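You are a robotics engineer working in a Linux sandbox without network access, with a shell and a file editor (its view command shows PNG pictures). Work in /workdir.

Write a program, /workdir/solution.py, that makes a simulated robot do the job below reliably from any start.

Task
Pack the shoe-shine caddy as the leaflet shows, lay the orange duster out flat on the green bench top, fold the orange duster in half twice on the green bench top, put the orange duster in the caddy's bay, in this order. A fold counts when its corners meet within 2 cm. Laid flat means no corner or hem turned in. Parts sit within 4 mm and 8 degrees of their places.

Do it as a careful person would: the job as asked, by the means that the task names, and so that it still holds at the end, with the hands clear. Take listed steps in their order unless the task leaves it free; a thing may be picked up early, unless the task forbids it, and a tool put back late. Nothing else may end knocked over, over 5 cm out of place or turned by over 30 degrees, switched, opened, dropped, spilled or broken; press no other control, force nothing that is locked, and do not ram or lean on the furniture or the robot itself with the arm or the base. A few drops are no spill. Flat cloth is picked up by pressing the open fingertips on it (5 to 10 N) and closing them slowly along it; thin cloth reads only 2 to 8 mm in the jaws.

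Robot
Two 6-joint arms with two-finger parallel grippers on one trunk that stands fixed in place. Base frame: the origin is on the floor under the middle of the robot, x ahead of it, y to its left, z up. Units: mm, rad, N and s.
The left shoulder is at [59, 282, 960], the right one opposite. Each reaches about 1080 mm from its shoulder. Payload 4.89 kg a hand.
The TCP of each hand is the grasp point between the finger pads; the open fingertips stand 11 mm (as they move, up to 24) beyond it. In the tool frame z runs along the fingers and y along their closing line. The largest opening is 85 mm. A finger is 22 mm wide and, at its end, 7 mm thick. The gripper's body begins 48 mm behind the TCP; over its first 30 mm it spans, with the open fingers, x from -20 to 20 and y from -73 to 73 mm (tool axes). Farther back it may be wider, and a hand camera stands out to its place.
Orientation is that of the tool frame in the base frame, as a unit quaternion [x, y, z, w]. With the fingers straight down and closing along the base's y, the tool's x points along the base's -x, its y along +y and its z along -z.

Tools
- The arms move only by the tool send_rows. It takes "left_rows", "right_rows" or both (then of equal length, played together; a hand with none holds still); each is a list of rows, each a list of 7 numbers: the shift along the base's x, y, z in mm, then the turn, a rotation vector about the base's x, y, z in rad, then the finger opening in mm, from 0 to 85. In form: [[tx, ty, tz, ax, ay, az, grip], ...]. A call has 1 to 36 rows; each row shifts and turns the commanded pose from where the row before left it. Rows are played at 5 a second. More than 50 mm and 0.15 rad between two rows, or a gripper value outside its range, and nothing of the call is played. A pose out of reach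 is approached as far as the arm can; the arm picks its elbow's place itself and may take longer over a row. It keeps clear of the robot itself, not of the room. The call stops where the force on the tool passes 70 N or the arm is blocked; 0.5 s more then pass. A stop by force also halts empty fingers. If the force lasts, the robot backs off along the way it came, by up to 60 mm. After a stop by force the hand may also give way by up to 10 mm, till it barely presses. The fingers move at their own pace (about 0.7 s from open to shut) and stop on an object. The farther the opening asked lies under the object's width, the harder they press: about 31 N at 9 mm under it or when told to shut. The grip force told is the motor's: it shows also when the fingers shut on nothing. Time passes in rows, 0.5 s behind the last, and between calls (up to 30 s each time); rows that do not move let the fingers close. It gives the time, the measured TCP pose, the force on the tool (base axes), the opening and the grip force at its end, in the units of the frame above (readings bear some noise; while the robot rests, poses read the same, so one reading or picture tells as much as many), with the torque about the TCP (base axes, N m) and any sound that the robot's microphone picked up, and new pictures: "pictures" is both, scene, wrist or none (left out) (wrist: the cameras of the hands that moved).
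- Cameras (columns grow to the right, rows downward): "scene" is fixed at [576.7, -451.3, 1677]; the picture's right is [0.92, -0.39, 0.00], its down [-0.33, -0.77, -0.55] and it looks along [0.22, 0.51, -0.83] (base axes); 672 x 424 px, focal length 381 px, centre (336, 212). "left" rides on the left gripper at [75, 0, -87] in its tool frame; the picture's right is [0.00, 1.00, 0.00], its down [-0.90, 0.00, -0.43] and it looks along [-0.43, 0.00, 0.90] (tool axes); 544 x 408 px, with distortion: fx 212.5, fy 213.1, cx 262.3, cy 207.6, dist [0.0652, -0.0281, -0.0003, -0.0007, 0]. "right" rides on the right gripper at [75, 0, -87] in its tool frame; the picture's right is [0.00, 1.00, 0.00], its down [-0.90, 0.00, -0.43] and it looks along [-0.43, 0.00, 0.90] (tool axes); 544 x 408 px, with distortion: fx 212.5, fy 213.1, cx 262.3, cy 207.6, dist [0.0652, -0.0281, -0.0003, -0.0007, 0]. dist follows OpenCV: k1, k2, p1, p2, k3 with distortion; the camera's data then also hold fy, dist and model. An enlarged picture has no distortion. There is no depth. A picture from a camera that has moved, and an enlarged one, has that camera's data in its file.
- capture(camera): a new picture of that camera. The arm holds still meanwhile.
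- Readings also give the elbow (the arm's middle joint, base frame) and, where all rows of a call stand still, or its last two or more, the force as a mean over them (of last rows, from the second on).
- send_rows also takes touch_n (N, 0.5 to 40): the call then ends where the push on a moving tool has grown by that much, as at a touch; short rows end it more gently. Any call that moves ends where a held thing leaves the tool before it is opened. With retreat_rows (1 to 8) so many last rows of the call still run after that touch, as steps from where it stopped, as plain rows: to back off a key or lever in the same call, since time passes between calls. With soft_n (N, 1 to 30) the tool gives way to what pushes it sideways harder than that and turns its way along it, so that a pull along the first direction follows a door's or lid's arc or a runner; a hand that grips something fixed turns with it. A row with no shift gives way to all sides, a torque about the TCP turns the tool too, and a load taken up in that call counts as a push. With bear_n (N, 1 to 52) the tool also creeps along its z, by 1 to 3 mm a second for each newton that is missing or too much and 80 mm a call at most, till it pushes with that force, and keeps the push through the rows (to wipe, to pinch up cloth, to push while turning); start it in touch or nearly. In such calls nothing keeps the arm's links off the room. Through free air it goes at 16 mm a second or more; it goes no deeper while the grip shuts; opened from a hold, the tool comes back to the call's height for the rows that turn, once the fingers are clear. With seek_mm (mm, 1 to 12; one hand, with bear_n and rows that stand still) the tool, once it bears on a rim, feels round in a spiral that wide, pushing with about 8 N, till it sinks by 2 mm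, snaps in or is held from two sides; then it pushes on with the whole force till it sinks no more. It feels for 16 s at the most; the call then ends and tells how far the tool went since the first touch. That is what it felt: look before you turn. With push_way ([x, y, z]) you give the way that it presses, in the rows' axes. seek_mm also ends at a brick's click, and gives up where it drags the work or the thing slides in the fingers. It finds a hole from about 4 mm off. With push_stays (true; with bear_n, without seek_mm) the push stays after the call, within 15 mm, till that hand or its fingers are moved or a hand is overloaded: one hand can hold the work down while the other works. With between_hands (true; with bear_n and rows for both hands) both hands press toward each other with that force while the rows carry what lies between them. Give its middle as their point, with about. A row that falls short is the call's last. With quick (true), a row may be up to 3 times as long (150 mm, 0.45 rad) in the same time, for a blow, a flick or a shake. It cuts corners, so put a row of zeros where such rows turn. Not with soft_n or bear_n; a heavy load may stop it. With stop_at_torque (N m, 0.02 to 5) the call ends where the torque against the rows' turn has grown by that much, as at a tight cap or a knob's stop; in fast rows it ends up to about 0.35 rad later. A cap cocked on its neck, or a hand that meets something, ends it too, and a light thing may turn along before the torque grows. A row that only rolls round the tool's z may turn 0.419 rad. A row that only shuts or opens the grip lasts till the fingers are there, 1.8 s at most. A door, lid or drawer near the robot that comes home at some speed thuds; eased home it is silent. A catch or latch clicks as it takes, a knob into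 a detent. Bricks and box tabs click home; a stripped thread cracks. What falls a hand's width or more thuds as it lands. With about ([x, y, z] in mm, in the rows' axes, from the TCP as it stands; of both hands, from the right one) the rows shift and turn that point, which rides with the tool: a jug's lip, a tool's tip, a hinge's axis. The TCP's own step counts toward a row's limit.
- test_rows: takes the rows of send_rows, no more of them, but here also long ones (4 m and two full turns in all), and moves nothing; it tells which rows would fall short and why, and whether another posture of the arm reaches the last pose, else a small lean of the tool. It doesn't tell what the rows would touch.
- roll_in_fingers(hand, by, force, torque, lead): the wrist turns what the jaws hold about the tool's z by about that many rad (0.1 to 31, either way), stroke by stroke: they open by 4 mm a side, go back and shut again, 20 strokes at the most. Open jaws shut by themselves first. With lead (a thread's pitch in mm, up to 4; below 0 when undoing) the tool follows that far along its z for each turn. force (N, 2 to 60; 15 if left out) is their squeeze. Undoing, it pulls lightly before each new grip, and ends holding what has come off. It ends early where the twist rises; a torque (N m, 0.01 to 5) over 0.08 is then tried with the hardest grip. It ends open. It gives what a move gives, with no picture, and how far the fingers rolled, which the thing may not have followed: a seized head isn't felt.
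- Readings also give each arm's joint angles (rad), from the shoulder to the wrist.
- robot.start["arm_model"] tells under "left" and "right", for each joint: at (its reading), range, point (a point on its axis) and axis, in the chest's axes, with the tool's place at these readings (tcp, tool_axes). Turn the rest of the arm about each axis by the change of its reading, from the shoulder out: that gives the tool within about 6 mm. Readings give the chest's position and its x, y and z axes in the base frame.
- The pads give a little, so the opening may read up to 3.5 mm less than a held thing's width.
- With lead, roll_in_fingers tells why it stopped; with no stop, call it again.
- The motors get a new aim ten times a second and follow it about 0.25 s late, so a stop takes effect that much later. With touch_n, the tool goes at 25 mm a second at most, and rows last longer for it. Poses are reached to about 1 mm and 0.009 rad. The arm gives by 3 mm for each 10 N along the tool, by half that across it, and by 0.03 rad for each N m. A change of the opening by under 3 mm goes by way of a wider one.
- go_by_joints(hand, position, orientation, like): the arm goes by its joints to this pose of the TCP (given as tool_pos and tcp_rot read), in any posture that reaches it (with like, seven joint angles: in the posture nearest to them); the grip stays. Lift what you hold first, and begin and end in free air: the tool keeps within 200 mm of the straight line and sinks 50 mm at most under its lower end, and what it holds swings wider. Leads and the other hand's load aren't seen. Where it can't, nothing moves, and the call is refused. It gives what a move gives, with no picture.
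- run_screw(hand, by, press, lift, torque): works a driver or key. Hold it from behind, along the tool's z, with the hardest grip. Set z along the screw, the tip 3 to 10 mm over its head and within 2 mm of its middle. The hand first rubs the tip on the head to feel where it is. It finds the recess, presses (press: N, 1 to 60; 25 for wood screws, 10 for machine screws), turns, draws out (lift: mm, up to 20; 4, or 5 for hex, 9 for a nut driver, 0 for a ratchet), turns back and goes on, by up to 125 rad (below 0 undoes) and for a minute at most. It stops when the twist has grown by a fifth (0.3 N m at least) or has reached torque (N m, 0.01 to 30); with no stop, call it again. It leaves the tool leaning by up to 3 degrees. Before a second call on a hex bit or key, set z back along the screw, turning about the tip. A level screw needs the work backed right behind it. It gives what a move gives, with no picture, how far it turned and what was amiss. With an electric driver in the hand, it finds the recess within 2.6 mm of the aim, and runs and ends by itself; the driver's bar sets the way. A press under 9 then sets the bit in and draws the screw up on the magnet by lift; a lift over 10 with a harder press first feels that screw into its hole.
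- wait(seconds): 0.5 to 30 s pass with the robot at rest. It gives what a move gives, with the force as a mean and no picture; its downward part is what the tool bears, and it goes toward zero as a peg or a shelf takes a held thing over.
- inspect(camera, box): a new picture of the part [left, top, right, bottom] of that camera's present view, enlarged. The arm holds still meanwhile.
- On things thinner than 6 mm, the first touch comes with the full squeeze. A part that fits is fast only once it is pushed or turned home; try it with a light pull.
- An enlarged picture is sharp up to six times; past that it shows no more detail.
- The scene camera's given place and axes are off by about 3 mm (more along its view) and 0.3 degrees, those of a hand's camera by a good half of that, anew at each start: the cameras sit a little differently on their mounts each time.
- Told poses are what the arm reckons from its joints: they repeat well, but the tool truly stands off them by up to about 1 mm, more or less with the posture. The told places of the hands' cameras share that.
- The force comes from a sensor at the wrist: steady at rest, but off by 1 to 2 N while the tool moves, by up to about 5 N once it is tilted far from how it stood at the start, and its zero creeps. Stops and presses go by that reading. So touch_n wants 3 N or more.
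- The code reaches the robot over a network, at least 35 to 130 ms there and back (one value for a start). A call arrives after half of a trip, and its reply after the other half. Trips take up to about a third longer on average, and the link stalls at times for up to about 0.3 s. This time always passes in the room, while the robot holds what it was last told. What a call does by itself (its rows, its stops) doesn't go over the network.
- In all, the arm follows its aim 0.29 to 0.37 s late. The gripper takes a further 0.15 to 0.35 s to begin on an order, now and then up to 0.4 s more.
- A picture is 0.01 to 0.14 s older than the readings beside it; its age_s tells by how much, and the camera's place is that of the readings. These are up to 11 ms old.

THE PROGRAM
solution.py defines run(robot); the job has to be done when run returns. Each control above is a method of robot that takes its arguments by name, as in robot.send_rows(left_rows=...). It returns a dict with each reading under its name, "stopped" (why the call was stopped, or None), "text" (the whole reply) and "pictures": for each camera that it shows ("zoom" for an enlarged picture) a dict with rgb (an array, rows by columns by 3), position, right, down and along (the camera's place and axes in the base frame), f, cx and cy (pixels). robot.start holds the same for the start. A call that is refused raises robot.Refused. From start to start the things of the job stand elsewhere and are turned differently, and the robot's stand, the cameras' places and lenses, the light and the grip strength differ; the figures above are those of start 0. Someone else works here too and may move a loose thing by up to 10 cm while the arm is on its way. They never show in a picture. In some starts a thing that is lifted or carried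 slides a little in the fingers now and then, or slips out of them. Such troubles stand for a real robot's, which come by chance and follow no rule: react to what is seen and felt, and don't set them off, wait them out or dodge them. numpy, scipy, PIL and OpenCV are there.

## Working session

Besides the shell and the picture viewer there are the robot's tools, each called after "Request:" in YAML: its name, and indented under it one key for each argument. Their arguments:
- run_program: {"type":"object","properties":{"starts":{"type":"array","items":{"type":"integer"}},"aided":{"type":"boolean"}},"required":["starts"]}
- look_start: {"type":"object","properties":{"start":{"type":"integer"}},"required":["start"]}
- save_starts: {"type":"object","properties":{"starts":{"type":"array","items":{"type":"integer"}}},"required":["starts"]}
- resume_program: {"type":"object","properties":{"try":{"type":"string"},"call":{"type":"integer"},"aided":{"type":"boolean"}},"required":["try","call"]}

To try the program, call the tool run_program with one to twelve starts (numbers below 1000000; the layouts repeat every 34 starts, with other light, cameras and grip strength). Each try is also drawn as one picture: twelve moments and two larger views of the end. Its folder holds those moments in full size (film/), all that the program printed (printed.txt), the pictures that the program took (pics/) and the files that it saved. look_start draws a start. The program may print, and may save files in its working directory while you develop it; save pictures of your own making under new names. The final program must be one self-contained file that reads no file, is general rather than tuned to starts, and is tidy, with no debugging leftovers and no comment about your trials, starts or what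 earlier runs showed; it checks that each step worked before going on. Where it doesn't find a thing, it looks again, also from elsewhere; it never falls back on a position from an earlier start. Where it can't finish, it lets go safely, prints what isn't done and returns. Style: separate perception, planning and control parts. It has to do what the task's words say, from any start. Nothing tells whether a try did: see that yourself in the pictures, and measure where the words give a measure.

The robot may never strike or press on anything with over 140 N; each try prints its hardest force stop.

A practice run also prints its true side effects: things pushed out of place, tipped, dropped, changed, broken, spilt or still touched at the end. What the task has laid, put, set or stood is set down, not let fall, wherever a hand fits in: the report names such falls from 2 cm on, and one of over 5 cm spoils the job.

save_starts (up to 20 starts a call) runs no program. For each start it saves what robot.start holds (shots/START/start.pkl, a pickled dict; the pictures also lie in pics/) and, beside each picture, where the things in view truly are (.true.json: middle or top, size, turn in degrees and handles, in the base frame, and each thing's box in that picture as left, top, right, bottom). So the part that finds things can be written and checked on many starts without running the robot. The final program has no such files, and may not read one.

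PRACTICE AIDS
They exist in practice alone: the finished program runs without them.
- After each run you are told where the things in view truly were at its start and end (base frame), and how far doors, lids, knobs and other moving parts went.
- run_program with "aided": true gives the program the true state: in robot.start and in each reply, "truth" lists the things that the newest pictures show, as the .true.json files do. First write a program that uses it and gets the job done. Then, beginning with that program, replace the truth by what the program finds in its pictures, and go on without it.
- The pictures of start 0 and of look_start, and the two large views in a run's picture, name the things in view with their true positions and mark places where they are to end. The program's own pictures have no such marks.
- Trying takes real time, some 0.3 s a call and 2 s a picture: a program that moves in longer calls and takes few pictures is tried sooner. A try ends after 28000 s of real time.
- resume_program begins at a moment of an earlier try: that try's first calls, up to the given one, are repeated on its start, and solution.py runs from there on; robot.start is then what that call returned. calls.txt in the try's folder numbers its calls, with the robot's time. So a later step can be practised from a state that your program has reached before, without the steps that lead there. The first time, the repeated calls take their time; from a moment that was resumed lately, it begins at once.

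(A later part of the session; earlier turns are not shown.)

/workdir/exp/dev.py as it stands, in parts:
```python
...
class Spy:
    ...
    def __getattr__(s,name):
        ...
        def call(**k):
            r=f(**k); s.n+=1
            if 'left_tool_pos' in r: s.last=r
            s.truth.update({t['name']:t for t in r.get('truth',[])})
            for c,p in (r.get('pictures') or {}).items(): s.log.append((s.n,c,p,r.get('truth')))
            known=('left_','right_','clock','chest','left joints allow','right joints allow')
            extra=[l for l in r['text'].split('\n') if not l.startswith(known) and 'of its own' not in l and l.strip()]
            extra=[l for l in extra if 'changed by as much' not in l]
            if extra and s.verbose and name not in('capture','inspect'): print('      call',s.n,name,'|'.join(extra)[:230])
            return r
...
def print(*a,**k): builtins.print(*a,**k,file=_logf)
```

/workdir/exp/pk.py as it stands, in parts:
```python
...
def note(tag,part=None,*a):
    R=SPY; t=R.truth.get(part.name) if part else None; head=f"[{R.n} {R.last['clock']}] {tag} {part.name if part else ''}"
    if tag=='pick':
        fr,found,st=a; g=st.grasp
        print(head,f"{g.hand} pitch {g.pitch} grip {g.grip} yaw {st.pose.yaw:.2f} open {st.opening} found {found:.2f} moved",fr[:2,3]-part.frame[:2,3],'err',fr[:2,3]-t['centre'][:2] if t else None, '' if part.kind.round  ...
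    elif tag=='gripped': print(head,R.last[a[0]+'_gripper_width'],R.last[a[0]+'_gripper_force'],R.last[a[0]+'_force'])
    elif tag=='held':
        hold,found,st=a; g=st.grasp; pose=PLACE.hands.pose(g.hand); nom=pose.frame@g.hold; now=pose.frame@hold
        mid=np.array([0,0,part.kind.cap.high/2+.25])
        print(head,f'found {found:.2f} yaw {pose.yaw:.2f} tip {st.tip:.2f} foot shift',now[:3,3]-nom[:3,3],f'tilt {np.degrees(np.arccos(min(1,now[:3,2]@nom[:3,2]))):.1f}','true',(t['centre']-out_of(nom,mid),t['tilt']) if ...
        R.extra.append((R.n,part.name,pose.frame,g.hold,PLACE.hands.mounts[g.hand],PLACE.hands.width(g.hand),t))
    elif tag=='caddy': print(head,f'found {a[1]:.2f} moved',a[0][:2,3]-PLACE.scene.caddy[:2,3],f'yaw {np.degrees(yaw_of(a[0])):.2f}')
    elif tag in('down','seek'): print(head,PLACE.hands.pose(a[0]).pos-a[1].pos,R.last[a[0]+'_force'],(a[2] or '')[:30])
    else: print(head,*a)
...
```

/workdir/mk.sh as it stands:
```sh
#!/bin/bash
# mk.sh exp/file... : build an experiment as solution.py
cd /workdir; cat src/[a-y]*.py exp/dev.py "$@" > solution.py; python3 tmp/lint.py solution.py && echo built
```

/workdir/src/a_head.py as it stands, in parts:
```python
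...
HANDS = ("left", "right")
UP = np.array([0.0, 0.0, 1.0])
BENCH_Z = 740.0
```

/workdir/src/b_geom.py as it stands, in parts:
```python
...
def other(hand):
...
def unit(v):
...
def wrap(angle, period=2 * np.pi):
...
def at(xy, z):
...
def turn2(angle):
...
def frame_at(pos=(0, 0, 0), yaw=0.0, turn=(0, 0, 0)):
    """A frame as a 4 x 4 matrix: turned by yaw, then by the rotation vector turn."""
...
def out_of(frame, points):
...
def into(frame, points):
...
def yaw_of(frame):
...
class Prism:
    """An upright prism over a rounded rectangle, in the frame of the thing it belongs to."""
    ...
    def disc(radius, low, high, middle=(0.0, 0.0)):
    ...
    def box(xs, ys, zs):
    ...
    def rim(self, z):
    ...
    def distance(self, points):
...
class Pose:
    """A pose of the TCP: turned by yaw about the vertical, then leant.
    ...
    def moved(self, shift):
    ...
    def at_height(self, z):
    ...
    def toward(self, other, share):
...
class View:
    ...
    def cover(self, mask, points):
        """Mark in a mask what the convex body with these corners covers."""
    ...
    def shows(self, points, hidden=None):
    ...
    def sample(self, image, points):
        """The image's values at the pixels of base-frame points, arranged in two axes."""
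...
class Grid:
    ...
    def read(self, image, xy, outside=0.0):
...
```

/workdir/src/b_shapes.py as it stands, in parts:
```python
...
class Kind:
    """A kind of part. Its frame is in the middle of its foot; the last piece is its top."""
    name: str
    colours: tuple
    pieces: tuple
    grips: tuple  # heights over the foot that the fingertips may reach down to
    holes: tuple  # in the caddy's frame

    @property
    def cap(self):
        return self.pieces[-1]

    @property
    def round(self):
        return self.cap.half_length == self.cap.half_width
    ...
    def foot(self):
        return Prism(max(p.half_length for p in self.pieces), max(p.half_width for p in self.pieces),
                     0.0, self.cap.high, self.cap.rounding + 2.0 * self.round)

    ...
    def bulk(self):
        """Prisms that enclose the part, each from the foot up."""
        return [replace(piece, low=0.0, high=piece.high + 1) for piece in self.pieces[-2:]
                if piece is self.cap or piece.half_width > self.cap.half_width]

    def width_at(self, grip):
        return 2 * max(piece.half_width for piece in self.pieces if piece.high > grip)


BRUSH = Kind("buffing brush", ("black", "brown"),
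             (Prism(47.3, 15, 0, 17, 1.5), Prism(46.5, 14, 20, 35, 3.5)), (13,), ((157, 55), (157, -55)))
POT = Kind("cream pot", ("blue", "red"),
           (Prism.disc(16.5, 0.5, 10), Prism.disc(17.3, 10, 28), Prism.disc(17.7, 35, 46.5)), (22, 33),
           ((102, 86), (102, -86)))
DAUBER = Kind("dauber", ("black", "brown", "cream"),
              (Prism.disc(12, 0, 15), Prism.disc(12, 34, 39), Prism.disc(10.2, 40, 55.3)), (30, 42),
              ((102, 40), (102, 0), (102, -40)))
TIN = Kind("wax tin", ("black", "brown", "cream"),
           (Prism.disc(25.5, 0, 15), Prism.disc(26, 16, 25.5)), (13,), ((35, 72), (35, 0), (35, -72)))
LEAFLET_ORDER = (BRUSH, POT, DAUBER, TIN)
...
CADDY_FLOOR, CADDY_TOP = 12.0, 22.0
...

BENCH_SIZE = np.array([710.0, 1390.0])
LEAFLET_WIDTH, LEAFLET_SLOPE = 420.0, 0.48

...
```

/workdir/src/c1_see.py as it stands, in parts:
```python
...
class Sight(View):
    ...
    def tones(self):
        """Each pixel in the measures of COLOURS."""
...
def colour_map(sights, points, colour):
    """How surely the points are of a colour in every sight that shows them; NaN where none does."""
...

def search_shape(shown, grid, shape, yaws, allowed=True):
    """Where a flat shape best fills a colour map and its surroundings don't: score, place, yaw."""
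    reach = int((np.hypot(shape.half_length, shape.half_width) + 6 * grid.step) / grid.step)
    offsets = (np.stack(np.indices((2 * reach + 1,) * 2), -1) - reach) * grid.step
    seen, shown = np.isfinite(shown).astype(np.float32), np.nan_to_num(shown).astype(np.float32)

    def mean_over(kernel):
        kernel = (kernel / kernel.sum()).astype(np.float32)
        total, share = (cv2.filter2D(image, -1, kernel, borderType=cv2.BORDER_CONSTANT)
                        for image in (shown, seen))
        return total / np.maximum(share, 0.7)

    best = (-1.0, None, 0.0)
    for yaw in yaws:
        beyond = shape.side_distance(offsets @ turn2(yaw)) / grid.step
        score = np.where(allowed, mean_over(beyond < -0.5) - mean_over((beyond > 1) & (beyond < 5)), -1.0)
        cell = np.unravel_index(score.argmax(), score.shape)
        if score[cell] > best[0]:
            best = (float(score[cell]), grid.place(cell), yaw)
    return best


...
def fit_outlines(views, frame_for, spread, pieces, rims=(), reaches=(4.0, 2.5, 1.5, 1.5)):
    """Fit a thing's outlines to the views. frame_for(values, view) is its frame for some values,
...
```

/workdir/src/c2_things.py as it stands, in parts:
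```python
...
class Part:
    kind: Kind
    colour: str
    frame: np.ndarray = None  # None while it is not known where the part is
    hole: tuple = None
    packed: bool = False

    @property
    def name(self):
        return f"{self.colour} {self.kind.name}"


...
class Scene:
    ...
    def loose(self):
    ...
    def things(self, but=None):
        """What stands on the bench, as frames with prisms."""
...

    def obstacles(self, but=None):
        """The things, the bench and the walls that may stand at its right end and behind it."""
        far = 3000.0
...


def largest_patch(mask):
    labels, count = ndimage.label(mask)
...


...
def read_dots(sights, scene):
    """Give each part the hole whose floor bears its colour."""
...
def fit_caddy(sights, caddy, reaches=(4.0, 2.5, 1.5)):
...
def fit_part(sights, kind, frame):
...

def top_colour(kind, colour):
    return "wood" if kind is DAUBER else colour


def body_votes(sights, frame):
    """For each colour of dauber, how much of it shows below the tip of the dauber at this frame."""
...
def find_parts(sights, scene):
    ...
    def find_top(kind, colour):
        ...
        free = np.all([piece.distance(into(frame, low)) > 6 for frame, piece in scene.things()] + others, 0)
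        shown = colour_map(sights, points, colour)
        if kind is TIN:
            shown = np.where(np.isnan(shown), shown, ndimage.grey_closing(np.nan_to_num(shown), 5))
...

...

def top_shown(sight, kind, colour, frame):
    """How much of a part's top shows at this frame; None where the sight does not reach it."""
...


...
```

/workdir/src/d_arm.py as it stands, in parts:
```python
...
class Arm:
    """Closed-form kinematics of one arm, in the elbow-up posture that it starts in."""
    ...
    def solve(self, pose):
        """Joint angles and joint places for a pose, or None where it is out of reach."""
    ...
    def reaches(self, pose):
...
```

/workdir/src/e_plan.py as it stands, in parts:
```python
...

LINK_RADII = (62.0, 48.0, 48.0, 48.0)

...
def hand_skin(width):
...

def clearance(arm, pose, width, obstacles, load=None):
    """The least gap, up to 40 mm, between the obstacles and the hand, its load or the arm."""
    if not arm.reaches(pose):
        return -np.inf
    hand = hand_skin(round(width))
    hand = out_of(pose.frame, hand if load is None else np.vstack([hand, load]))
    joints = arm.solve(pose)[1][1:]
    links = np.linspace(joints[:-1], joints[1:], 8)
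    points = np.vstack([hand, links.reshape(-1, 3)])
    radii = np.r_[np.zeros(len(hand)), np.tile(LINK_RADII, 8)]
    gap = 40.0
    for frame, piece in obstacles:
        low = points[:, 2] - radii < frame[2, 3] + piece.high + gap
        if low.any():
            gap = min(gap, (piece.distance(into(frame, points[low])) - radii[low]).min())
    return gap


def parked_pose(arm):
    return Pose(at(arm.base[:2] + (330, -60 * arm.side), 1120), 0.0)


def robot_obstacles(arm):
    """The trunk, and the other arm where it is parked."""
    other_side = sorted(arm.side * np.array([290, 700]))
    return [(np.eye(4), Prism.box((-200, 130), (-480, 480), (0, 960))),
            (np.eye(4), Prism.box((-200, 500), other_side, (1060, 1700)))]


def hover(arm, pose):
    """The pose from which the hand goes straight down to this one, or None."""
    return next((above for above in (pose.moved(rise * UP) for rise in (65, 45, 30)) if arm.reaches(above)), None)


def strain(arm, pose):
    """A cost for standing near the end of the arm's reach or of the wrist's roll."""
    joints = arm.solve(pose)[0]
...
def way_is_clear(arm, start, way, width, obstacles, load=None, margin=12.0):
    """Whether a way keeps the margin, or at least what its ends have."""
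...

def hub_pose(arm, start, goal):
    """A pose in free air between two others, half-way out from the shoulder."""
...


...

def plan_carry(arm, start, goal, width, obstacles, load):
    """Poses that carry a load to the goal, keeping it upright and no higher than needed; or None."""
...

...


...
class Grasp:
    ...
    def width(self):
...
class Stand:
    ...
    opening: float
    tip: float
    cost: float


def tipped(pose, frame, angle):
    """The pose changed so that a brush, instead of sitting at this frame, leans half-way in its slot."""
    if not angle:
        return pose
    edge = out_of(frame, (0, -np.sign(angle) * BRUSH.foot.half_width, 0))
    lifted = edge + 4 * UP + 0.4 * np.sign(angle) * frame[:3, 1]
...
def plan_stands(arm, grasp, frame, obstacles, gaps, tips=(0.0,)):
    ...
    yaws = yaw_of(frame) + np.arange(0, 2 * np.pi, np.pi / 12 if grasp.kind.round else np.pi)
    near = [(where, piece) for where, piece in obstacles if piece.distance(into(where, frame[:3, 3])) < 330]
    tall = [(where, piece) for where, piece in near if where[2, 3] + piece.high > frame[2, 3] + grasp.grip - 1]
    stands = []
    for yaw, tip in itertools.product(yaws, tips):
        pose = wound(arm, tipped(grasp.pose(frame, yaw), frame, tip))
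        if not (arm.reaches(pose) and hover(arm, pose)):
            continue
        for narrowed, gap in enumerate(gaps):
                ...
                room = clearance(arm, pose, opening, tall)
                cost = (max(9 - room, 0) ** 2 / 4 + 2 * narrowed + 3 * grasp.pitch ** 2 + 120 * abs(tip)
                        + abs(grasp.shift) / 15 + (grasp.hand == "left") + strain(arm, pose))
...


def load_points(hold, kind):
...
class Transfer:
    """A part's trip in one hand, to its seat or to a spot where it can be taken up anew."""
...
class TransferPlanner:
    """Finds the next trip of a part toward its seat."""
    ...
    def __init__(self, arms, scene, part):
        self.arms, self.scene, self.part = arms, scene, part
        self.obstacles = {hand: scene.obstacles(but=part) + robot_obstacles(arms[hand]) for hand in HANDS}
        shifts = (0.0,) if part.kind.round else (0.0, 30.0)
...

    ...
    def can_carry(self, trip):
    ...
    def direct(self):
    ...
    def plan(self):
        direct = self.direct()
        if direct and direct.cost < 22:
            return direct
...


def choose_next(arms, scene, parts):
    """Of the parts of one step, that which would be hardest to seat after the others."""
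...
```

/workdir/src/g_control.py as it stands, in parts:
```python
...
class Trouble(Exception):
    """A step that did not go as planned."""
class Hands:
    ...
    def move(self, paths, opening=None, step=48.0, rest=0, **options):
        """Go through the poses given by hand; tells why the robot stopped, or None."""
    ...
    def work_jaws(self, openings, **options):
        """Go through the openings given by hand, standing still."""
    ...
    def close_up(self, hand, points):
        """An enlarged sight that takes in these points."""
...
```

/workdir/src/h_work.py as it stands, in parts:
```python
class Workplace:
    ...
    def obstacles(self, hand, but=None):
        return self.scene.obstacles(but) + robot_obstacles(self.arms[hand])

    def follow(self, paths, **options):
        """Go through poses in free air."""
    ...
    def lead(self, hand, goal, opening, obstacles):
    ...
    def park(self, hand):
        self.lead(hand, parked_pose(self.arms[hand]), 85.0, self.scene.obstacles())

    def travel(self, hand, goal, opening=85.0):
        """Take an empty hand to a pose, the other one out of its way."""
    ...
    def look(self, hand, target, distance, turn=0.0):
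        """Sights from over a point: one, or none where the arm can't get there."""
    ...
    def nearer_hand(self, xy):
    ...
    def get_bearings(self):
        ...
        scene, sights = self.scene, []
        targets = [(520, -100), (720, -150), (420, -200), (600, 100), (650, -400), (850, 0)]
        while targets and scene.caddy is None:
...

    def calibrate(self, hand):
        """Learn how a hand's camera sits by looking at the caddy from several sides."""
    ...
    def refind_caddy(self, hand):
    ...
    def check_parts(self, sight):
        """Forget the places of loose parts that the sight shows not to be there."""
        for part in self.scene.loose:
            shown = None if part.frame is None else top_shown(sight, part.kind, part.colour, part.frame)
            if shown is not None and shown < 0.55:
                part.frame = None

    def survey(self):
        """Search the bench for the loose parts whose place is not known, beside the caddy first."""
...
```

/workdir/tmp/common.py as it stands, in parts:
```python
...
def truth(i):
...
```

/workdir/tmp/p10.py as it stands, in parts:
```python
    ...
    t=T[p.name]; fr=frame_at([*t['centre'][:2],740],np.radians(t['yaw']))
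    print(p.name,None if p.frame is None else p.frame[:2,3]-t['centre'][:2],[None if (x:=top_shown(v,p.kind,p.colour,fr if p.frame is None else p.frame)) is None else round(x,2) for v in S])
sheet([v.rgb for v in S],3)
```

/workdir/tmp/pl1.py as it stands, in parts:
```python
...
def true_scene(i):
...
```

```bash
cd /workdir && python3 - <<'E'
def sub(p,a,b,cnt=1):
    s=open(p).read(); assert a in s,(p,a); open(p,'w').write(s.replace(a,b,cnt))
def between(p,a,b,new):
    s=open(p).read(); i=s.index(a); j=s.index(b,i) if b else len(s); open(p,'w').write(s[:i]+new+s[j:])

# shapes
sub('src/b_shapes.py','''BENCH_SIZE = np.array([710.0, 1390.0])
''','''# The room's frame is at the front right corner of the bench top.
FAR = 3000.0
BENCH_SIZE = np.array([710.0, 1390.0])
BENCH_TOP = Prism.box((-FAR, FAR), (-FAR, FAR), (-FAR, 0))
WALLS = (Prism.box((-FAR, FAR), (-FAR, -130), (0, FAR)), Prism.box((BENCH_SIZE[0], FAR), (-FAR, FAR), (0, FAR)))
WALL_SHELF = Prism.box((-FAR, -265), (-FAR, 12), (640, FAR))
''')
sub('src/b_shapes.py','''        return Prism(max(p.half_length for p in self.pieces), max(p.half_width for p in self.pieces),
                     0.0, self.cap.high, self.cap.rounding + 2.0 * self.round)''','''        length, width = np.array(self.size) / 2
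        return Prism(length, width, 0.0, self.cap.high, width * self.round)''')
sub('src/b_shapes.py','''    colours: tuple
    pieces: tuple
''','''    colours: tuple
    size: tuple
    pieces: tuple
''')
sub('src/b_shapes.py','BRUSH = Kind("buffing brush", ("black", "brown"),','BRUSH = Kind("buffing brush", ("black", "brown"), (95, 30),')
sub('src/b_shapes.py','("blue", "red"),','("blue", "red"), (36, 36),')
sub('src/b_shapes.py','DAUBER = Kind("dauber", ("black", "brown", "cream"),','DAUBER = Kind("dauber", ("black", "brown", "cream"), (24, 24),')
sub('src/b_shapes.py','TIN = Kind("wax tin", ("black", "brown", "cream"),','TIN = Kind("wax tin", ("black", "brown", "cream"), (52, 52),')
between('src/b_shapes.py','''        return [replace(piece, low=0.0''','''    def width_at''','''        if self is not DAUBER:
            return [replace(self.foot, high=self.cap.high + 1)]
        return [replace(self.foot, high=self.cap.low + 1), Prism.disc(self.cap.rounding + 0.6, 0, self.cap.high + 1)]

''')
sub('src/b_shapes.py','return 2 * max(piece.half_width for piece in self.pieces if piece.high > grip)','return 2 * max(piece.half_width for piece in self.bulk if piece.high > grip)')

# scene
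between('src/c2_things.py','''    def obstacles(self, but=None):''','''def largest_patch''','''    def room(self):
        """The bench, the walls and the shelf; till the bench is found, as near as they can be."""
        if self.bench is None:
            return [(frame_at(BENCH_Z * UP), BENCH_TOP), (frame_at((FAR, -495, BENCH_Z)), WALL_SHELF)]
        return [(frame_at(at(self.bench, BENCH_Z)), piece) for piece in (BENCH_TOP, WALL_SHELF, *WALLS)]


''')
sub('src/c1_see.py','''def search_shape(''','''def top_map(sights, points, colour):
    """How surely the points lie on something of a colour. Gloss only adds light, so the colour is
    judged in the sight that shows each point darkest."""
    lights = np.array([np.where(sight.shows(points), sight.sample(sight.tones[..., 0], points), np.inf)
                       for sight in sights])
    colours = np.array([colour_map([sight], points, colour) for sight in sights])
    bare = np.fmax.reduce([colour_map([sight], points, "green") for sight in sights])
    return (1 - bare) * np.take_along_axis(colours, lights.argmin(0)[None], 0)[0]


def search_shape(''')
sub('src/c2_things.py','shown = colour_map(sights, points, colour)\n        if kind is TIN','shown = top_map(sights, points, colour)\n        if kind is TIN')
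between('src/c2_things.py','def top_shown(',None,'''def top_points(kind, frame):
    shares = np.array([0.15, 0.4, 0.85])[:, None, None]
    return out_of(frame, kind.cap.rim(0) * shares + kind.cap.high * UP)


def top_shown(sight, kind, frame):
    """How much of a part's top hides the bench at this frame; None where the sight does not reach it."""
    bare = colour_map([sight], top_points(kind, frame), "green")
    return 1 - float(np.nanmean(bare)) if np.isfinite(bare).mean() > 0.6 else None


def fit_held(sight, kind, pose, hold):
    """How a part sits in the jaws now, given as its frame in the tool frame, as hold is."""
    def fit_from(first):
        def slid(values):
            return frame_at(first + values[:3], turn=(0, values[3], 0)) @ hold

        values, found = fit_outlines([sight], lambda values, _: pose.frame @ slid(values),
                                     (2, 0.4, 1, 0.015), kind.pieces, reaches=(3.0, 2.0, 1.5))
        return slid(values), found - 0.004 * np.linalg.norm(first)

    return max((fit_from(np.array([x, 0.0, 0.0])) for x in (0, -3, 3)), key=lambda fit: fit[1])
''')
sub('src/c2_things.py','''def top_colour(kind, colour):
    return "wood" if kind is DAUBER else colour


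''','')

# planning
sub('src/e_plan.py','LINK_RADII = (62.0, 48.0, 48.0, 48.0)','LINK_RADII = (66.0, 54.0, 56.0, 48.0)')
between('src/e_plan.py','def clearance(','def hover(','''def clearance(arm, pose, width, obstacles, load=None):
    """The least gap, up to 40 mm, between the obstacles and the hand, its load or the arm.
    The arm's radii hold a margin already, so its gaps count threefold."""
    if not arm.reaches(pose):
        return -np.inf
    hand = hand_skin(round(width))
    hand = out_of(pose.frame, hand if load is None else np.vstack([hand, load]))
    joints = arm.solve(pose)[1][1:]
    points = np.vstack([hand, np.linspace(joints[:-1], joints[1:], 8).reshape(-1, 3)])
    radii = np.r_[np.zeros(len(hand)), np.tile(LINK_RADII, 8)]
    weights = np.where(radii > 0, 3.0, 1.0)
    gap = 40.0
    for frame, piece in obstacles:
        low = points[:, 2] - radii < frame[2, 3] + piece.high + max(gap, 0)
        if low.any():
            gap = min(gap, ((piece.distance(into(frame, points[low])) - radii[low]) * weights[low]).min())
    return gap


def parked_pose(arm, scene):
    """Where a hand waits: as far to its own side as the room allows."""
    poses = [Pose(at(arm.base[:2] + (ahead, inward * arm.side), z))
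             for ahead, inward, z in ((330, -60, 1120), (400, 60, 1080), (480, 190, 1020))]
    return next((pose for pose in poses if clearance(arm, pose, 85, scene.room()) > 30), poses[-1])


def obstacles_for(arms, scene, hand, but=None):
    """All that a hand has to keep clear of while the other one is parked."""
    x, y, z = parked_pose(arms[other(hand)], scene).pos
    side = arms[hand].side
    robot = (Prism.box((-200, 130), (-480, 480), (0, 960)),
             Prism.box((-200, x + 110), sorted((y - 150 * side, 700 * side)), (z - 50, 1700)))
    return scene.things(but) + scene.room() + [(np.eye(4), piece) for piece in robot]


''')
sub('src/e_plan.py','''    near = [(where, piece) for where, piece in obstacles if piece.distance(into(where, frame[:3, 3])) < 330]''','''    near = [(where, piece) for where, piece in obstacles
            if piece.high > 500 or piece.distance(into(where, frame[:3, 3])) < 330]''')
sub('src/e_plan.py','{hand: scene.obstacles(but=part) + robot_obstacles(arms[hand]) for hand in HANDS}','{hand: obstacles_for(arms, scene, hand, but=part) for hand in HANDS}')
sub('src/e_plan.py','+ 120 * abs(tip)','+ 40 * abs(tip) + 300 * tip ** 2')
between('src/e_plan.py','def hub_pose(','def plan_carry(','''def hub_pose(arm, start, goal, inward=0.0):
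    """A pose in free air between two others, half-way out from the shoulder."""
    middle = start.toward(goal, 0.5)
    out = turn2(inward * arm.side) @ unit((middle.pos - arm.base)[:2])
    return Pose(at(arm.base[:2] + 540 * out, 1050), middle.yaw)


def plan_way(arm, start, goal, width, obstacles):
    """Poses that lead the empty hand to the goal; the simplest clear way, or None."""
    highest = max(start.pos[2], goal.pos[2])
    ways = [[goal]] if min(start.pos[2], goal.pos[2]) > BENCH_Z + 150 else []
    for z in (highest, highest + 60, highest + 160):
        ways.append([start.at_height(z), goal.at_height(z), goal])
    for inward, rise in itertools.product((0.0, 0.3), (80.0, 0.0)):
        for hubs in ([(start, goal)], [(start, start), (goal, goal)]):
            ways.append([start.moved(rise * UP), *(hub_pose(arm, *ends, inward) for ends in hubs),
                         goal.moved(rise * UP), goal])
    return next((way for way in ways if way_is_clear(arm, start, way, width, obstacles, margin=20)), None)


''')

# workplace
sub('src/h_work.py','return self.scene.obstacles(but) + robot_obstacles(self.arms[hand])','return obstacles_for(self.arms, self.scene, hand, but)')
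sub('src/h_work.py','self.lead(hand, parked_pose(self.arms[hand]), 85.0, self.scene.obstacles())','self.lead(hand, parked_pose(self.arms[hand], self.scene), 85.0, self.scene.things() + self.scene.room())')
sub('src/h_work.py','''top_shown(sight, part.kind, part.colour, part.frame)
            if shown is not None and shown < 0.55:''','''top_shown(sight, part.kind, part.frame)
            if shown is not None and shown < 0.75:''')
sub('src/h_work.py',"[(520, -100), (720, -150), (420, -200), (600, 100), (650, -400), (850, 0)]","[(540, -80), (720, -120), (450, -130), (600, 100), (850, 0)]")
E
cat > src/i_pack.py <<'E'


# ======================================================================================
# The job: packing the caddy
# ======================================================================================

class Packer:
    """Seats the parts in the leaflet's order."""

    TRIES = 7

    def __init__(self, place):
        self.place, self.hands, self.scene = place, place.hands, place.scene

    def pack(self):
        place, scene = self.place, self.scene
        read_dots(place.look("right", out_of(scene.caddy, (100, 0, 0)), 330), scene)
        for kind in LEAFLET_ORDER:
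            while parts := [part for part in scene.loose if part.kind is kind]:
                self.pack_part(choose_next(place.arms, scene, parts))

    def pack_part(self, part):
        for _ in range(self.TRIES):
            try:
                self.make_trip(part)
            except Trouble as trouble:
                print(f"{part.name}: {trouble}; looking again")
                self.let_go()
            if part.packed:
                return
        raise Trouble(f"the {part.name} is not in its place")

    def let_go(self):
        for hand in HANDS:
            if self.hands.pose(hand).pos[2] < BENCH_Z + 140:
                self.place.rise(hand, 90)

    def locate(self, part):
        """Make sure where the part and its neighbours stand."""
        if part.frame is not None:
            hand = self.place.nearer_hand(part.frame[:2, 3])
            self.place.calibrate(hand)
            for sight in self.place.look(hand, part.frame[:2, 3], 340):
                self.place.check_parts(sight)
        if any(loose.frame is None for loose in self.scene.loose):
            note("survey", part, [one.name for one in self.scene.loose if one.frame is None])
            self.place.survey()
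            note("surveyed", part)
        if part.frame is None:
            raise Trouble("not to be seen")

    def make_trip(self, part):
        self.locate(part)
        trip = TransferPlanner(self.place.arms, self.scene, part).plan()
        if trip is None:
            raise Trouble("no way to move it")
        self.place.calibrate(trip.pick.grasp.hand)
        origin = self.take(part, trip.pick)
        try:
            self.carry(part, trip.put)
            if trip.seats:
                self.seat(part, trip.put)
            else:
                self.set_down(part, trip.put)
        except Trouble as trouble:
            note("trouble", part, trouble)
            if self.holds(origin.grasp):
                self.carry(part, origin)
                self.set_down(part, origin)
                self.place.refind_caddy(origin.grasp.hand)
            raise

    def holds(self, grasp):
        hand = grasp.hand
        return self.hands.opening[hand] == 0 and -4.5 < self.hands.width(hand) - grasp.width < 2.5

    def take(self, part, stand):
        """Close the jaws on a part; gives the stand as it truly was."""
        hands, hand, kind = self.hands, stand.grasp.hand, part.kind
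        self.place.travel(hand, hover(self.place.arms[hand], stand.pose), stand.opening)
        sight = hands.close_up(hand, out_of(part.frame, kind.foot.corners * 1.3))
        frame, found = fit_part([sight], kind, part.frame)
        note("pick", part, frame, found, stand)
        part.frame = None
        if (top_shown(sight, kind, frame) or 0) < 0.8 or found < 0.5:
            raise Trouble("it is not where it was")
        stand = stand.carried_to(frame)
        self.place.follow({hand: [stand.pose.at_height(hands.pose(hand).pos[2] - 10)]})
        if hands.move({hand: [stand.pose]}, step=8, touch_n=6):
            raise Trouble("the fingers met something on the way down")
        self.settle(hand, stand.pose)
        hands.work_jaws({hand: [0, 0]})
        note("gripped", part, hand)
        if not self.holds(stand.grasp):
            hands.work_jaws({hand: [stand.opening] * 2})
            raise Trouble("the jaws did not close on it")
        return stand

    def settle(self, hand, pose):
        for _ in range(2):
            if np.linalg.norm(self.hands.pose(hand).pos - pose.pos) > 0.6:
                self.hands.move({hand: [pose]}, rest=1)

    def carry(self, part, stand):
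        """Lift the held part and bring it over a stand."""
        grasp, hand = stand.grasp, stand.grasp.hand
        arm, start = self.place.arms[hand], self.hands.pose(hand)
        if start.pos[2] < stand.pose.pos[2] + 25:
            start = hover(arm, start) or start.moved(30 * UP)
        way = plan_carry(arm, start, hover(arm, stand.pose), grasp.width,
                         self.place.obstacles(hand, but=part), load_points(grasp.hold, part.kind))
        if way is None:
            raise Trouble("no clear way to carry it")
        self.place.follow({hand: [start, *way]}, step=30, rest=1)
        if not self.holds(grasp):
            raise Trouble("it slipped out of the fingers")

    def aim(self, part, stand):
        """The pose that brings the part's foot, as the part now sits in the jaws, to a stand."""
        hands, grasp, hand = self.hands, stand.grasp, stand.grasp.hand
        pose = hands.pose(hand)
        sight = hands.close_up(hand, out_of(pose.frame @ grasp.hold, part.kind.foot.corners * 1.3))
        hold, found = fit_held(sight, part.kind, pose, grasp.hold)
        note("held", part, hold, found, stand)
        return stand.pose.moved(stand.pose.rot @ (grasp.hold - hold)[:3, 3] * (found > 0.5))

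    def set_down(self, part, stand):
        hand = stand.grasp.hand
        goal = self.aim(part, stand)
        self.hands.move({hand: [goal.moved(14 * UP)]}, step=20)
        self.hands.move({hand: [goal.moved(-4 * UP)]}, step=3, touch_n=4)
        self.release(stand)
        part.frame = stand.frame

    def release(self, stand):
        hand = stand.grasp.hand
        self.hands.work_jaws({hand: [stand.opening] * 2})
        self.place.rise(hand, 70)

    def sight_holes(self, part, grasp):
        """Make sure where the caddy stands, looking past the held part."""
        hands, scene = self.hands, self.scene
        sight = hands.sight(grasp.hand, (62, 0, 462, 300))
        sight.cover(sight.hidden, out_of(hands.pose(grasp.hand).frame @ grasp.hold, part.kind.foot.corners * 1.1))
        for packed in (one for one in scene.parts if one.packed):
            sight.cover(sight.hidden, out_of(scene.seat(packed), packed.kind.foot.corners))
        caddy, found = fit_caddy([sight], scene.caddy)
        note("caddy", part, caddy, found)
        if found < 0.5:
            raise Trouble("the caddy is not where it was")
        scene.caddy = caddy

    def seat(self, part, stand):
        hand = stand.grasp.hand
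        for _ in range(3):
            self.sight_holes(part, stand.grasp)
            stand = stand.carried_to(self.scene.seat(part))
            if self.insert(part, stand, self.aim(part, stand)):
                self.release(stand)
                part.packed = True
                note("left", part, hand)
                return
            self.carry(part, stand)
        raise Trouble("it does not go into its hole")

    def insert(self, part, stand, goal):
        """Lower the held part into its hole, feeling for it if need be; tells whether it is in."""
        hands, hand = self.hands, stand.grasp.hand
        press = dict(push_way=[0, 0, -1], bear_n=5)

        def high():
            if not self.holds(stand.grasp):
                raise Trouble("it slipped out of the fingers")
            return hands.pose(hand).pos[2] - goal.pos[2] > 2.5

        above = goal.moved((CADDY_TOP - CADDY_FLOOR + 5) * UP)
        self.place.follow({hand: [above.at_height(hands.pose(hand).pos[2]), above]}, step=20, rest=1)
        self.settle(hand, above)
        stop = hands.move({hand: [goal.moved(-2 * UP * (not stand.tip))]}, step=2, touch_n=6)
        note("down", part, hand, goal, stop)
        if high():
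            hands.work_jaws({hand: [0, 0, 0]}, seek_mm=4, **press)
            note("seek", part, hand, goal, None)
        if high() and not part.kind.round:
            for shift in (2.5, -5.0):
                if high():
                    hands.move({hand: [hands.pose(hand).moved(shift * stand.frame[:3, 0])]}, step=1, rest=2, **press)
                    note("slide", part, hand, goal, None)
        return not high()
E
python3 - <<'E'
def sub(p,a,b,cnt=1):
    s=open(p).read(); assert a in s,(p,a); open(p,'w').write(s.replace(a,b,cnt))
sub('/workdir/src/e_plan.py','''    tip: float
    cost: float

''','''    tip: float
    cost: float

    def carried_to(self, frame):
        """The same stand for a frame close by."""
        pose = self.grasp.pose(frame, self.pose.yaw + wrap(yaw_of(frame) - yaw_of(self.frame)))
        return replace(self, frame=frame, pose=tipped(pose, frame, self.tip))

''')
sub('/workdir/exp/pk.py',"elif tag in('down','seek'): print(head,PLACE.hands.pose(a[0]).pos-a[1].pos,R.last[a[0]+'_force'],(a[2] or '')[:30])",
"""elif tag in('down','seek','slide'): print(head,PLACE.hands.pose(a[0]).pos-a[1].pos,R.last[a[0]+'_force'],R.last[a[0]+'_ft_torque'],(a[2] or '')[:30])
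    elif tag=='surveyed': print(head,[(p.name[:3]+p.name[-3:],None if p.frame is None else np.round(np.linalg.norm(p.frame[:2,3]-R.truth[p.name]['centre'][:2]),1).item()) for p in PLACE.scene.loose if p.frame is None or np.linalg.norm(p.frame[:2,3]-R.truth[p.name]['centre'][:2])>4])
    elif tag=='left':
        PLACE.hands.close_up(a[0],out_of(PLACE.scene.seat(part),part.kind.foot.corners*1.5)); t=R.truth[part.name]; c=R.truth['shoe-shine caddy']
        print(head,'true in caddy',turn2(-np.radians(c['yaw']+90))@(np.array(t['centre'][:2])-c['centre'][:2])-part.hole,'foot',t['foot_top_z'][0],'tilt',t['tilt'],'caddy',c['centre'][:2],c['yaw'])""")
sub('/workdir/exp/dev.py',"if 'changed by as much' not in l]","if 'changed by as much' not in l and 'stops so far' not in l and 'hardest press' not in l]")
E
./mk.sh exp/cl.py exp/pk.py; cd tmp; sed -i 's/p.kind,p.colour,fr/p.kind,fr/' p10.py; python3 p10.py; (python3 pl1.py 0 8 & python3 pl1.py 6 11; wait)
```

```text
built
10.945028066635132
black buffing brush [-1.32 -1.13] [None, None, 1.0, 1.0, 0.99]
brown buffing brush [-0.83 -0.02] [1.0, 1.0, 1.0, None, None]
blue cream pot [-1.55 -0.79] [1.0, 1.0, 1.0, None, None]
red cream pot [-1.72 -0.74] [1.0, 1.0, None, None, None]
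black dauber [-2.24  0.37] [1.0, 1.0, None, None, None]
brown dauber [-1.93 -0.02] [1.0, 1.0, None, None, None]
cream dauber [-2.11  0.19] [None, None, 1.0, 1.0, 1.0]
black wax tin [-1.95 -1.04] [1.0, 1.0, 0.98, None, 0.98]
brown wax tin [-1.49 -0.63] [1.0, None, None, None, None]
cream wax tin [-1.68 -0.82] [None, 0.96, 0.97, 0.98, 0.98]
0 [980 200] 45s broush L-0.5/4+42 tip-0.28 | blaush R+0.2/0+0 R+0.2/0+0 R+0.2/0+0 | blupot L+0.6/2+2 | redpot R+0.5/1+1 | brober R+0.6/1+1 | blaber L+0.2/1+1 | creber R+0.6/1+1 | brotin R+0.6/1+1 | blatin R-0.8/2+11 | cretin R+0.2/0+6
8 [930 200] 41s broush R+0.6/1+17 tip-0.12 | blaush FAIL | blupot L+0.0/1+1 | redpot R+0.2/0+0 | blaber R+0.6/1+1 | brober R+0.5/1+1 | creber R-0.5/1+1 | brotin R+0.6/3+1 | blatin R+0.6/1+5 | cretin R+0.0/0+5
6 [580 150] 89s blaush R+0.0/0+0 | broush R+0.0/0+0 | blupot R-0.2/0+0 | redpot R+0.0/0+0 | blaber R+0.0/0+0 | brober R+0.0/0+0 | creber R+0.0/0+0 | brotin R+0.0/0+0 | blatin R-0.2/0+3 | cretin R+0.2/0+3
11 [980   0] 31s blaush R-0.6/4+29 tip-0.20 | broush R+0.8/2+18 tip-0.12 | blupot R+0.5/1+1 | redpot R+0.2/0+0 | brober R+0.2/0+0 | blaber R-0.5/1+1 | creber R-0.2/0+0 | brotin R+0.0/0+0 | blatin R+0.2/0+6 | cretin R+0.0/0+5
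```

```bash
cd /workdir && sed -i 's/Prism(46.5, 14, 20, 35, 3.5)), (13,)/Prism(46.5, 14, 20, 35, 3.5)), (14, 19)/' src/b_shapes.py && cd tmp && cat > pl3.py <<'E'
from pl1 import *
for i in map(int,sys.argv[1:]):
    sc=true_scene(i); s=start(i); arms={h:Arm(s,h) for h in HANDS}; out=[]; t0=time.time()
    while sc.loose[0].kind is BRUSH:
        p=choose_next(arms,sc,[q for q in sc.loose if q.kind is sc.loose[0].kind])
        o=p.colour[:3]+p.kind.name[-3:]
        if p.frame is None: p.packed=True; out.append(o+'?'); continue
        for leg in range(3):
            tr=TransferPlanner(arms,sc,p).plan()
            if tr is None: o+=' FAIL'; break
            g=tr.pick.grasp; o+=f" {g.hand[0].upper()}{g.pitch:+.1f}g{g.grip}/{tr.pick.cost:.0f}+{tr.put.cost:.0f}"+(f" tip{tr.put.tip:.2f}" if tr.put.tip else "")
            if tr.seats: break
            p.frame=tr.put.frame; o+=str(p.frame[:3,3].round())
        p.packed=True; out.append(o)
    print(i,(sc.bench+BENCH_SIZE/2).astype(int),f'{time.time()-t0:.0f}s',' | '.join(out),flush=True)
E
(python3 pl3.py 0 2 5 13 & python3 pl3.py 8 11 15 18; wait)
```

```text
8 [930 200] 13s broush R+0.8g19/2+13 tip-0.08 | blaush L-0.8g19/10+6
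0 [980 200] 22s blaush R+0.2g14/0+0[ 905. -130.  740.] R+0.2g14/0+0[ 905. -130.  740.] R+0.2g14/0+0[ 905. -130.  740.] | broush L-0.5g19/4+42 tip-0.28
11 [980   0] 10s blaush R-0.6g19/4+27 tip-0.18 | broush R+0.8g19/2+18 tip-0.12
15 [930  50] 15s blaush R-0.6g19/1+11 tip-0.05 | broush R+0.6g19/1+4
18 [930 100] 15s blaush R+0.6g19/1+18 tip-0.12 | broush R-0.6g19/1+6 tip-0.03
2 [930 100] 33s blaush R+0.0g14/0+0[ 795. -230.  740.] R+0.0g14/0+0[ 795. -230.  740.] R+0.0g14/0+0[ 795. -230.  740.] | broush R+0.8g19/2+5
5 [880  50] 25s blaush R+0.5g19/1+2 | broush R+0.0g14/0+1
13 [930 150] 18s blaush L-0.6g19/2+6 tip-0.03 | broush R+0.8g19/5+8
```

```bash
cd /workdir/tmp && cat > pl4.py <<'E'
from pl1 import *
for i in (0,2):
    sc=true_scene(i); s=start(i); arms={h:Arm(s,h) for h in HANDS}; p=sc.parts[0]
    tr=TransferPlanner(arms,sc,p).plan(); p.frame=tr.put.frame; print(p.frame[:3,3],yaw_of(p.frame),sc.leaflet[1][0][:3,3])
    T=TransferPlanner(arms,sc,p)
    for g in T.grasps:
        if T.picks(g) and T.seats(g):
            t=Transfer(T.picks(g)[0],T.seats(g)[0],True); arm=arms[g.hand]; ob=T.obstacles[g.hand]; ld=load_points(g.hold,g.kind)
            print(g.hand,g.pitch,g.grip,g.shift,round(t.cost,1),T.can_carry(t),t.pick.pose.yaw,t.put.pose.yaw,[(hover(arm,st.pose).pos-st.pose.pos,round(clearance(arm,hover(arm,st.pose),30,ob,ld),1)) for st in (t.pick,t.put)])
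E
python3 pl4.py
```

```text
[ 905. -130.  740.] 0.0 [1085.  140.  740.]
left 0.62 14 -0.0 35.9 False 1.1102230246251565e-16 -1.6189264545274464 [(array([ 0.,  0., 65.]), np.float64(-69.1)), (array([ 0.,  0., 65.]), 40.0)]
left -0.62 14 0.0 38.8 False -3.141592653589793 1.5226661990623458 [(array([ 0.,  0., 65.]), np.float64(-69.1)), (array([ 0.,  0., 65.]), 40.0)]
left 0.8 14 -0.0 23.9 False 0.0 -1.6237020570412906 [(array([ 0.,  0., 65.]), np.float64(-90.9)), (array([ 0.,  0., 45.]), np.float64(39.0))]
left 0.8 19 -0.0 23.6 False -1.1102230246251565e-16 -1.6237020570412906 [(array([ 0.,  0., 65.]), np.float64(-106.8)), (array([ 0.,  0., 45.]), np.float64(39.0))]
left -0.8 14 0.0 26.8 False -3.1415926535897936 1.5178905965485026 [(array([ 0.,  0., 65.]), np.float64(-90.9)), (array([ 0.,  0., 45.]), np.float64(39.0))]
left -0.8 19 0.0 26.5 False -3.141592653589793 1.5178905965485026 [(array([ 0.,  0., 65.]), np.float64(-106.8)), (array([ 0.,  0., 45.]), np.float64(39.0))]
[ 795. -230.  740.] 0.0 [1035.   40.  740.]
left 0.25 14 -30.0 24.0 True 0.0 -1.5802248122406148 [(array([ 0.,  0., 65.]), np.float64(30.7)), (array([ 0.,  0., 30.]), np.float64(24.0))]
left 0.25 19 -30.0 23.9 True 1.1102230246251565e-16 -1.5802248122406148 [(array([ 0.,  0., 65.]), np.float64(29.3)), (array([ 0.,  0., 30.]), np.float64(24.0))]
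right 0.25 14 -0.0 40.8 True 1.6653345369377348e-16 1.6055674147556906 [(array([ 0.,  0., 65.]), 40.0), (array([ 0.,  0., 65.]), 40.0)]
right 0.25 14 -30.0 34.8 True 0.0 1.5991867065976535 [(array([ 0.,  0., 65.]), 40.0), (array([ 0.,  0., 65.]), 40.0)]
right 0.25 19 -0.0 40.4 True 2.220446049250313e-16 1.6055674147556909 [(array([ 0.,  0., 65.]), 40.0), (array([ 0.,  0., 65.]), 40.0)]
right 0.25 19 -30.0 32.2 True 1.6653345369377348e-16 1.5960101247824396 [(array([ 0.,  0., 65.]), 40.0), (array([ 0.,  0., 30.]), np.float64(24.0))]
left -0.25 14 30.0 26.5 True -3.1415926535897927 1.5613678413491783 [(array([ 0.,  0., 65.]), np.float64(30.7)), (array([ 0.,  0., 30.]), np.float64(24.0))]
left -0.25 19 30.0 26.4 True -3.1415926535897927 1.5613678413491783 [(array([ 0.,  0., 65.]), np.float64(29.3)), (array([ 0.,  0., 30.]), np.float64(24.0))]
right -0.25 14 0.0 40.8 True -1.6653345369377348e-16 -1.5360252388341034 [(array([ 0.,  0., 65.]), 40.0), (array([ 0.,  0., 65.]), 40.0)]
right -0.25 14 30.0 34.7 True -1.942890293094024e-16 -1.5424059469921405 [(array([ 0.,  0., 65.]), 40.0), (array([ 0.,  0., 65.]), 40.0)]
right -0.25 19 0.0 40.4 True 5.551115123125783e-17 -1.5360252388341031 [(array([ 0.,  0., 65.]), 40.0), (array([ 0.,  0., 65.]), 40.0)]
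right -0.25 19 30.0 32.2 True -8.326672684688674e-17 -1.5455825288073535 [(array([ 0.,  0., 65.]), 40.0), (array([ 0.,  0., 30.]), np.float64(24.0))]
left 0.45 14 -0.0 17.0 True 0.0 -1.5879696084121324 [(array([ 0.,  0., 65.]), np.float64(-3.9)), (array([ 0.,  0., 65.]), 40.0)]
left 0.45 14 -30.0 15.2 False 1.1102230246251565e-16 -1.5822423550547629 [(array([ 0.,  0., 65.]), np.float64(-47.0)), (array([ 0.,  0., 65.]), 40.0)]
left 0.45 19 -0.0 16.7 True 0.0 -1.587969608412132 [(array([ 0.,  0., 65.]), np.float64(-6.4)), (array([ 0.,  0., 65.]), 40.0)]
left 0.45 19 -30.0 15.1 False -1.1102230246251565e-16 -1.5822423550547633 [(array([ 0.,  0., 65.]), np.float64(-47.9)), (array([ 0.,  0., 65.]), 40.0)]
right 0.45 14 -0.0 28.1 True 0.0 1.6167165263373926 [(array([ 0.,  0., 65.]), 40.0), (array([ 0.,  0., 65.]), 40.0)]
right 0.45 14 -30.0 24.6 True 5.551115123125783e-17 1.605188758228526 [(array([ 0.,  0., 65.]), 40.0), (array([ 0.,  0., 65.]), 40.0)]
right 0.45 19 -0.0 27.7 True 1.6653345369377348e-16 1.6167165263373926 [(array([ 0.,  0., 65.]), 40.0), (array([ 0.,  0., 65.]), 40.0)]
right 0.45 19 -30.0 24.3 True -5.551115123125783e-17 1.6051887582285262 [(array([ 0.,  0., 65.]), 40.0), (array([ 0.,  0., 65.]), 40.0)]
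left -0.45 14 0.0 19.6 False -3.1415926535897936 1.5536230451776607 [(array([ 0.,  0., 65.]), np.float64(-3.9)), (array([ 0.,  0., 65.]), 40.0)]
left -0.45 14 30.0 17.7 False -3.1415926535897936 1.5593502985350294 [(array([ 0.,  0., 65.]), np.float64(-47.0)), (array([ 0.,  0., 65.]), 40.0)]
left -0.45 19 0.0 19.3 False -3.1415926535897936 1.5536230451776611 [(array([ 0.,  0., 65.]), np.float64(-6.4)), (array([ 0.,  0., 65.]), 40.0)]
left -0.45 19 30.0 17.6 False -3.141592653589793 1.5593502985350298 [(array([ 0.,  0., 65.]), np.float64(-47.9)), (array([ 0.,  0., 65.]), 40.0)]
right -0.45 14 0.0 28.1 True 0.0 -1.5248761272524014 [(array([ 0.,  0., 65.]), 40.0), (array([ 0.,  0., 65.]), 40.0)]
right -0.45 14 30.0 28.5 True 2.220446049250313e-16 -1.536403895361267 [(array([ 0.,  0., 65.]), 40.0), (array([ 0.,  0., 65.]), 40.0)]
right -0.45 19 0.0 27.7 True -5.551115123125783e-17 -1.5248761272524014 [(array([ 0.,  0., 65.]), 40.0), (array([ 0.,  0., 65.]), 40.0)]
right -0.45 19 30.0 28.6 True 5.551115123125783e-17 -1.5364038953612669 [(array([ 0.,  0., 65.]), 40.0), (array([ 0.,  0., 65.]), 40.0)]
left 0.62 14 -0.0 11.8 False -1.1102230246251565e-16 -1.5788048887369415 [(array([ 0.,  0., 65.]), np.float64(-19.3)), (array([ 0.,  0., 65.]), 40.0)]
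left 0.62 14 -30.0 14.0 False 2.220446049250313e-16 -1.5788048887369421 [(array([ 0.,  0., 65.]), np.float64(-81.4)), (array([ 0.,  0., 65.]), 40.0)]
left 0.62 19 -0.0 11.7 False 1.1102230246251565e-16 -1.578804888736942 [(array([ 0.,  0., 65.]), np.float64(-30.1)), (array([ 0.,  0., 65.]), 40.0)]
left 0.62 19 -30.0 13.9 False -1.1102230246251565e-16 -1.5788048887369415 [(array([ 0.,  0., 65.]), np.float64(-90.4)), (array([ 0.,  0., 65.]), 40.0)]
right 0.62 14 -0.0 22.1 True 2.220446049250313e-16 1.6189264545274469 [(array([ 0.,  0., 65.]), 40.0), (array([ 0.,  0., 65.]), 40.0)]
right 0.62 14 -30.0 20.2 True 0.0 1.6028530524861058 [(array([ 0.,  0., 65.]), 40.0), (array([ 0.,  0., 65.]), 40.0)]
right 0.62 19 -0.0 20.5 True 0.0 1.6108841137722119 [(array([ 0.,  0., 65.]), 40.0), (array([ 0.,  0., 30.]), np.float64(24.0))]
right 0.62 19 -30.0 19.9 True 1.1102230246251565e-16 1.602853052486105 [(array([ 0.,  0., 65.]), 40.0), (array([ 0.,  0., 65.]), 40.0)]
left -0.62 14 0.0 14.4 False -3.1415926535897927 1.5627877648528516 [(array([ 0.,  0., 65.]), np.float64(-19.3)), (array([ 0.,  0., 65.]), 40.0)]
left -0.62 14 30.0 16.5 False -3.141592653589793 1.5627877648528519 [(array([ 0.,  0., 65.]), np.float64(-81.4)), (array([ 0.,  0., 65.]), 40.0)]
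left -0.62 19 0.0 14.3 False -3.1415926535897936 1.562787764852852 [(array([ 0.,  0., 65.]), np.float64(-30.1)), (array([ 0.,  0., 65.]), 40.0)]
left -0.62 19 30.0 16.4 False -3.141592653589793 1.5627877648528516 [(array([ 0.,  0., 65.]), np.float64(-90.4)), (array([ 0.,  0., 65.]), 40.0)]
left -0.8 14 0.0 14.0 False -3.1415926535897927 1.5707963267948966 [(array([ 0.,  0., 65.]), np.float64(-14.5)), (array([ 0.,  0., 65.]), 40.0)]
left -0.8 14 30.0 16.5 False -3.141592653589793 1.5707963267948961 [(array([ 0.,  0., 65.]), np.float64(-78.2)), (array([ 0.,  0., 65.]), 40.0)]
left -0.8 19 0.0 13.9 False -3.141592653589793 1.5707963267948963 [(array([ 0.,  0., 65.]), np.float64(-28.0)), (array([ 0.,  0., 65.]), 40.0)]
left -0.8 19 30.0 16.4 False -3.141592653589793 1.5707963267948963 [(array([ 0.,  0., 65.]), np.float64(-93.5)), (array([ 0.,  0., 65.]), 40.0)]
left -1.0 14 30.0 27.9 False -3.141592653589793 1.5707963267948963 [(array([ 0.,  0., 65.]), np.float64(31.1)), (array([ 0.,  0., 65.]), 40.0)]
left -1.0 19 0.0 15.0 False -3.141592653589793 1.5707963267948966 [(array([ 0.,  0., 65.]), np.float64(18.1)), (array([ 0.,  0., 65.]), 40.0)]
left -1.0 19 30.0 18.2 False -3.141592653589793 1.5707963267948963 [(array([ 0.,  0., 65.]), np.float64(16.1)), (array([ 0.,  0., 65.]), 40.0)]
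```

```bash
cd /workdir && cat > tmp/ed.py <<'E'
def sub(p,a,b,cnt=1):
    p='/workdir/'+p; s=open(p).read(); assert a in s,(p,a); open(p,'w').write(s.replace(a,b,cnt))
def between(p,a,b,new):
    p='/workdir/'+p; s=open(p).read(); i=s.index(a); j=s.index(b,i+1) if b else len(s); open(p,'w').write(s[:i]+new+s[j:])
E
cd tmp && python3 - <<'E'
from ed import *
between('src/e_plan.py','def parked_pose(','def hover(','''def parked_pose(arm, scene):
    """Where a hand waits on its own side: drawn back, or stretched out to keep the elbow low."""
    poses = [Pose(at(arm.base[:2] + (ahead, inward * arm.side), z))
             for ahead, inward, z in ((330, -60, 1120), (400, 40, 1080), (780, -20, 990), (480, 190, 1020))]
    return next((pose for pose in poses if clearance(arm, pose, 85, scene.room() + scene.leaflet) > 30), poses[-1])


def obstacles_for(arms, scene, hand, but=None):
    """All that a hand has to keep clear of while the other one is parked."""
    arm = arms[other(hand)]
    parked = parked_pose(arm, scene).pos
    plane = frame_at(at(arm.base, 0), arm.side * arm.solve(Pose(parked))[0][0])
    body = Prism.box((-250, into(plane, parked)[0] + 60), arm.side * np.array([-70, 200]), (parked[2] + 160, 1700))
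    robot = [(np.eye(4), Prism.box((-200, 130), (-480, 480), (0, 960))),
             (plane, body), (frame_at(parked), Prism.disc(105, -35, 600))]
    return scene.things(but) + scene.room() + robot


''')
sub('src/e_plan.py','''        if not (arm.reaches(pose) and hover(arm, pose)):
            continue''','''        above = arm.reaches(pose) and hover(arm, pose)
        if not above or clearance(arm, above, 60, high) < 10:
            continue''')
between('src/e_plan.py','    near = [(where, piece)','    stands = []','''    high = [(where, piece) for where, piece in obstacles if piece.high > 100]
    near = [(where, piece) for where, piece in obstacles
            if piece.high > 100 or piece.distance(into(where, frame[:3, 3])) < 260]
    tall = [(where, piece) for where, piece in near if where[2, 3] + piece.high > frame[2, 3] + grasp.grip - 1]
''')
sub('src/e_plan.py','''        if direct and direct.cost < 22:''','''        if direct and (direct.cost < 22 or self.part.relayed):''')
sub('src/c2_things.py','''    packed: bool = False
''','''    relayed: bool = False
    packed: bool = False
''')
sub('src/i_pack.py','''                self.set_down(part, trip.put)
        except''','''                self.set_down(part, trip.put)
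                part.relayed = True
        except''')
sub('tmp/pl3.py','p.frame=tr.put.frame;','p.relayed=True; p.frame=tr.put.frame;')
sub('tmp/pl1.py','p.frame=tr.put.frame','p.relayed=True; p.frame=tr.put.frame')
E
(python3 pl3.py 0 2 5 13 & python3 pl3.py 8 11 17 18; wait); cd ..; ./mk.sh exp/cl.py exp/pk.py
```

```text
0 [980 200] 17s blaush R+0.2g14/0+0[ 905. -130.  740.] L+0.8g19/3+20 tip-0.12 | broush L-0.6g19/2+37 tip-0.25
8 [930 200] 18s broush L+0.8g14/3+8 | blaush L-0.8g19/10+6
11 [980   0] 12s blaush R-0.6g19/4+27 tip-0.18 | broush R+0.8g19/2+18 tip-0.12
2 [930 100] 22s blaush L+0.6g19/5+9 tip-0.03 | broush R+0.8g19/2+5
5 [880  50] 34s blaush R+0.5g19/1+2 | broush R+0.0g14/0+1
17 [780 150] 51s blaush R+0.2g14/0+0 | broush R+0.0g14/0+0
13 [930 150] 23s blaush L-0.6g19/2+6 tip-0.03 | broush R+0.8g19/5+8
18 [930 100] 20s blaush R+0.6g19/1+18 tip-0.12 | broush R-0.6g19/1+6 tip-0.03
built
```

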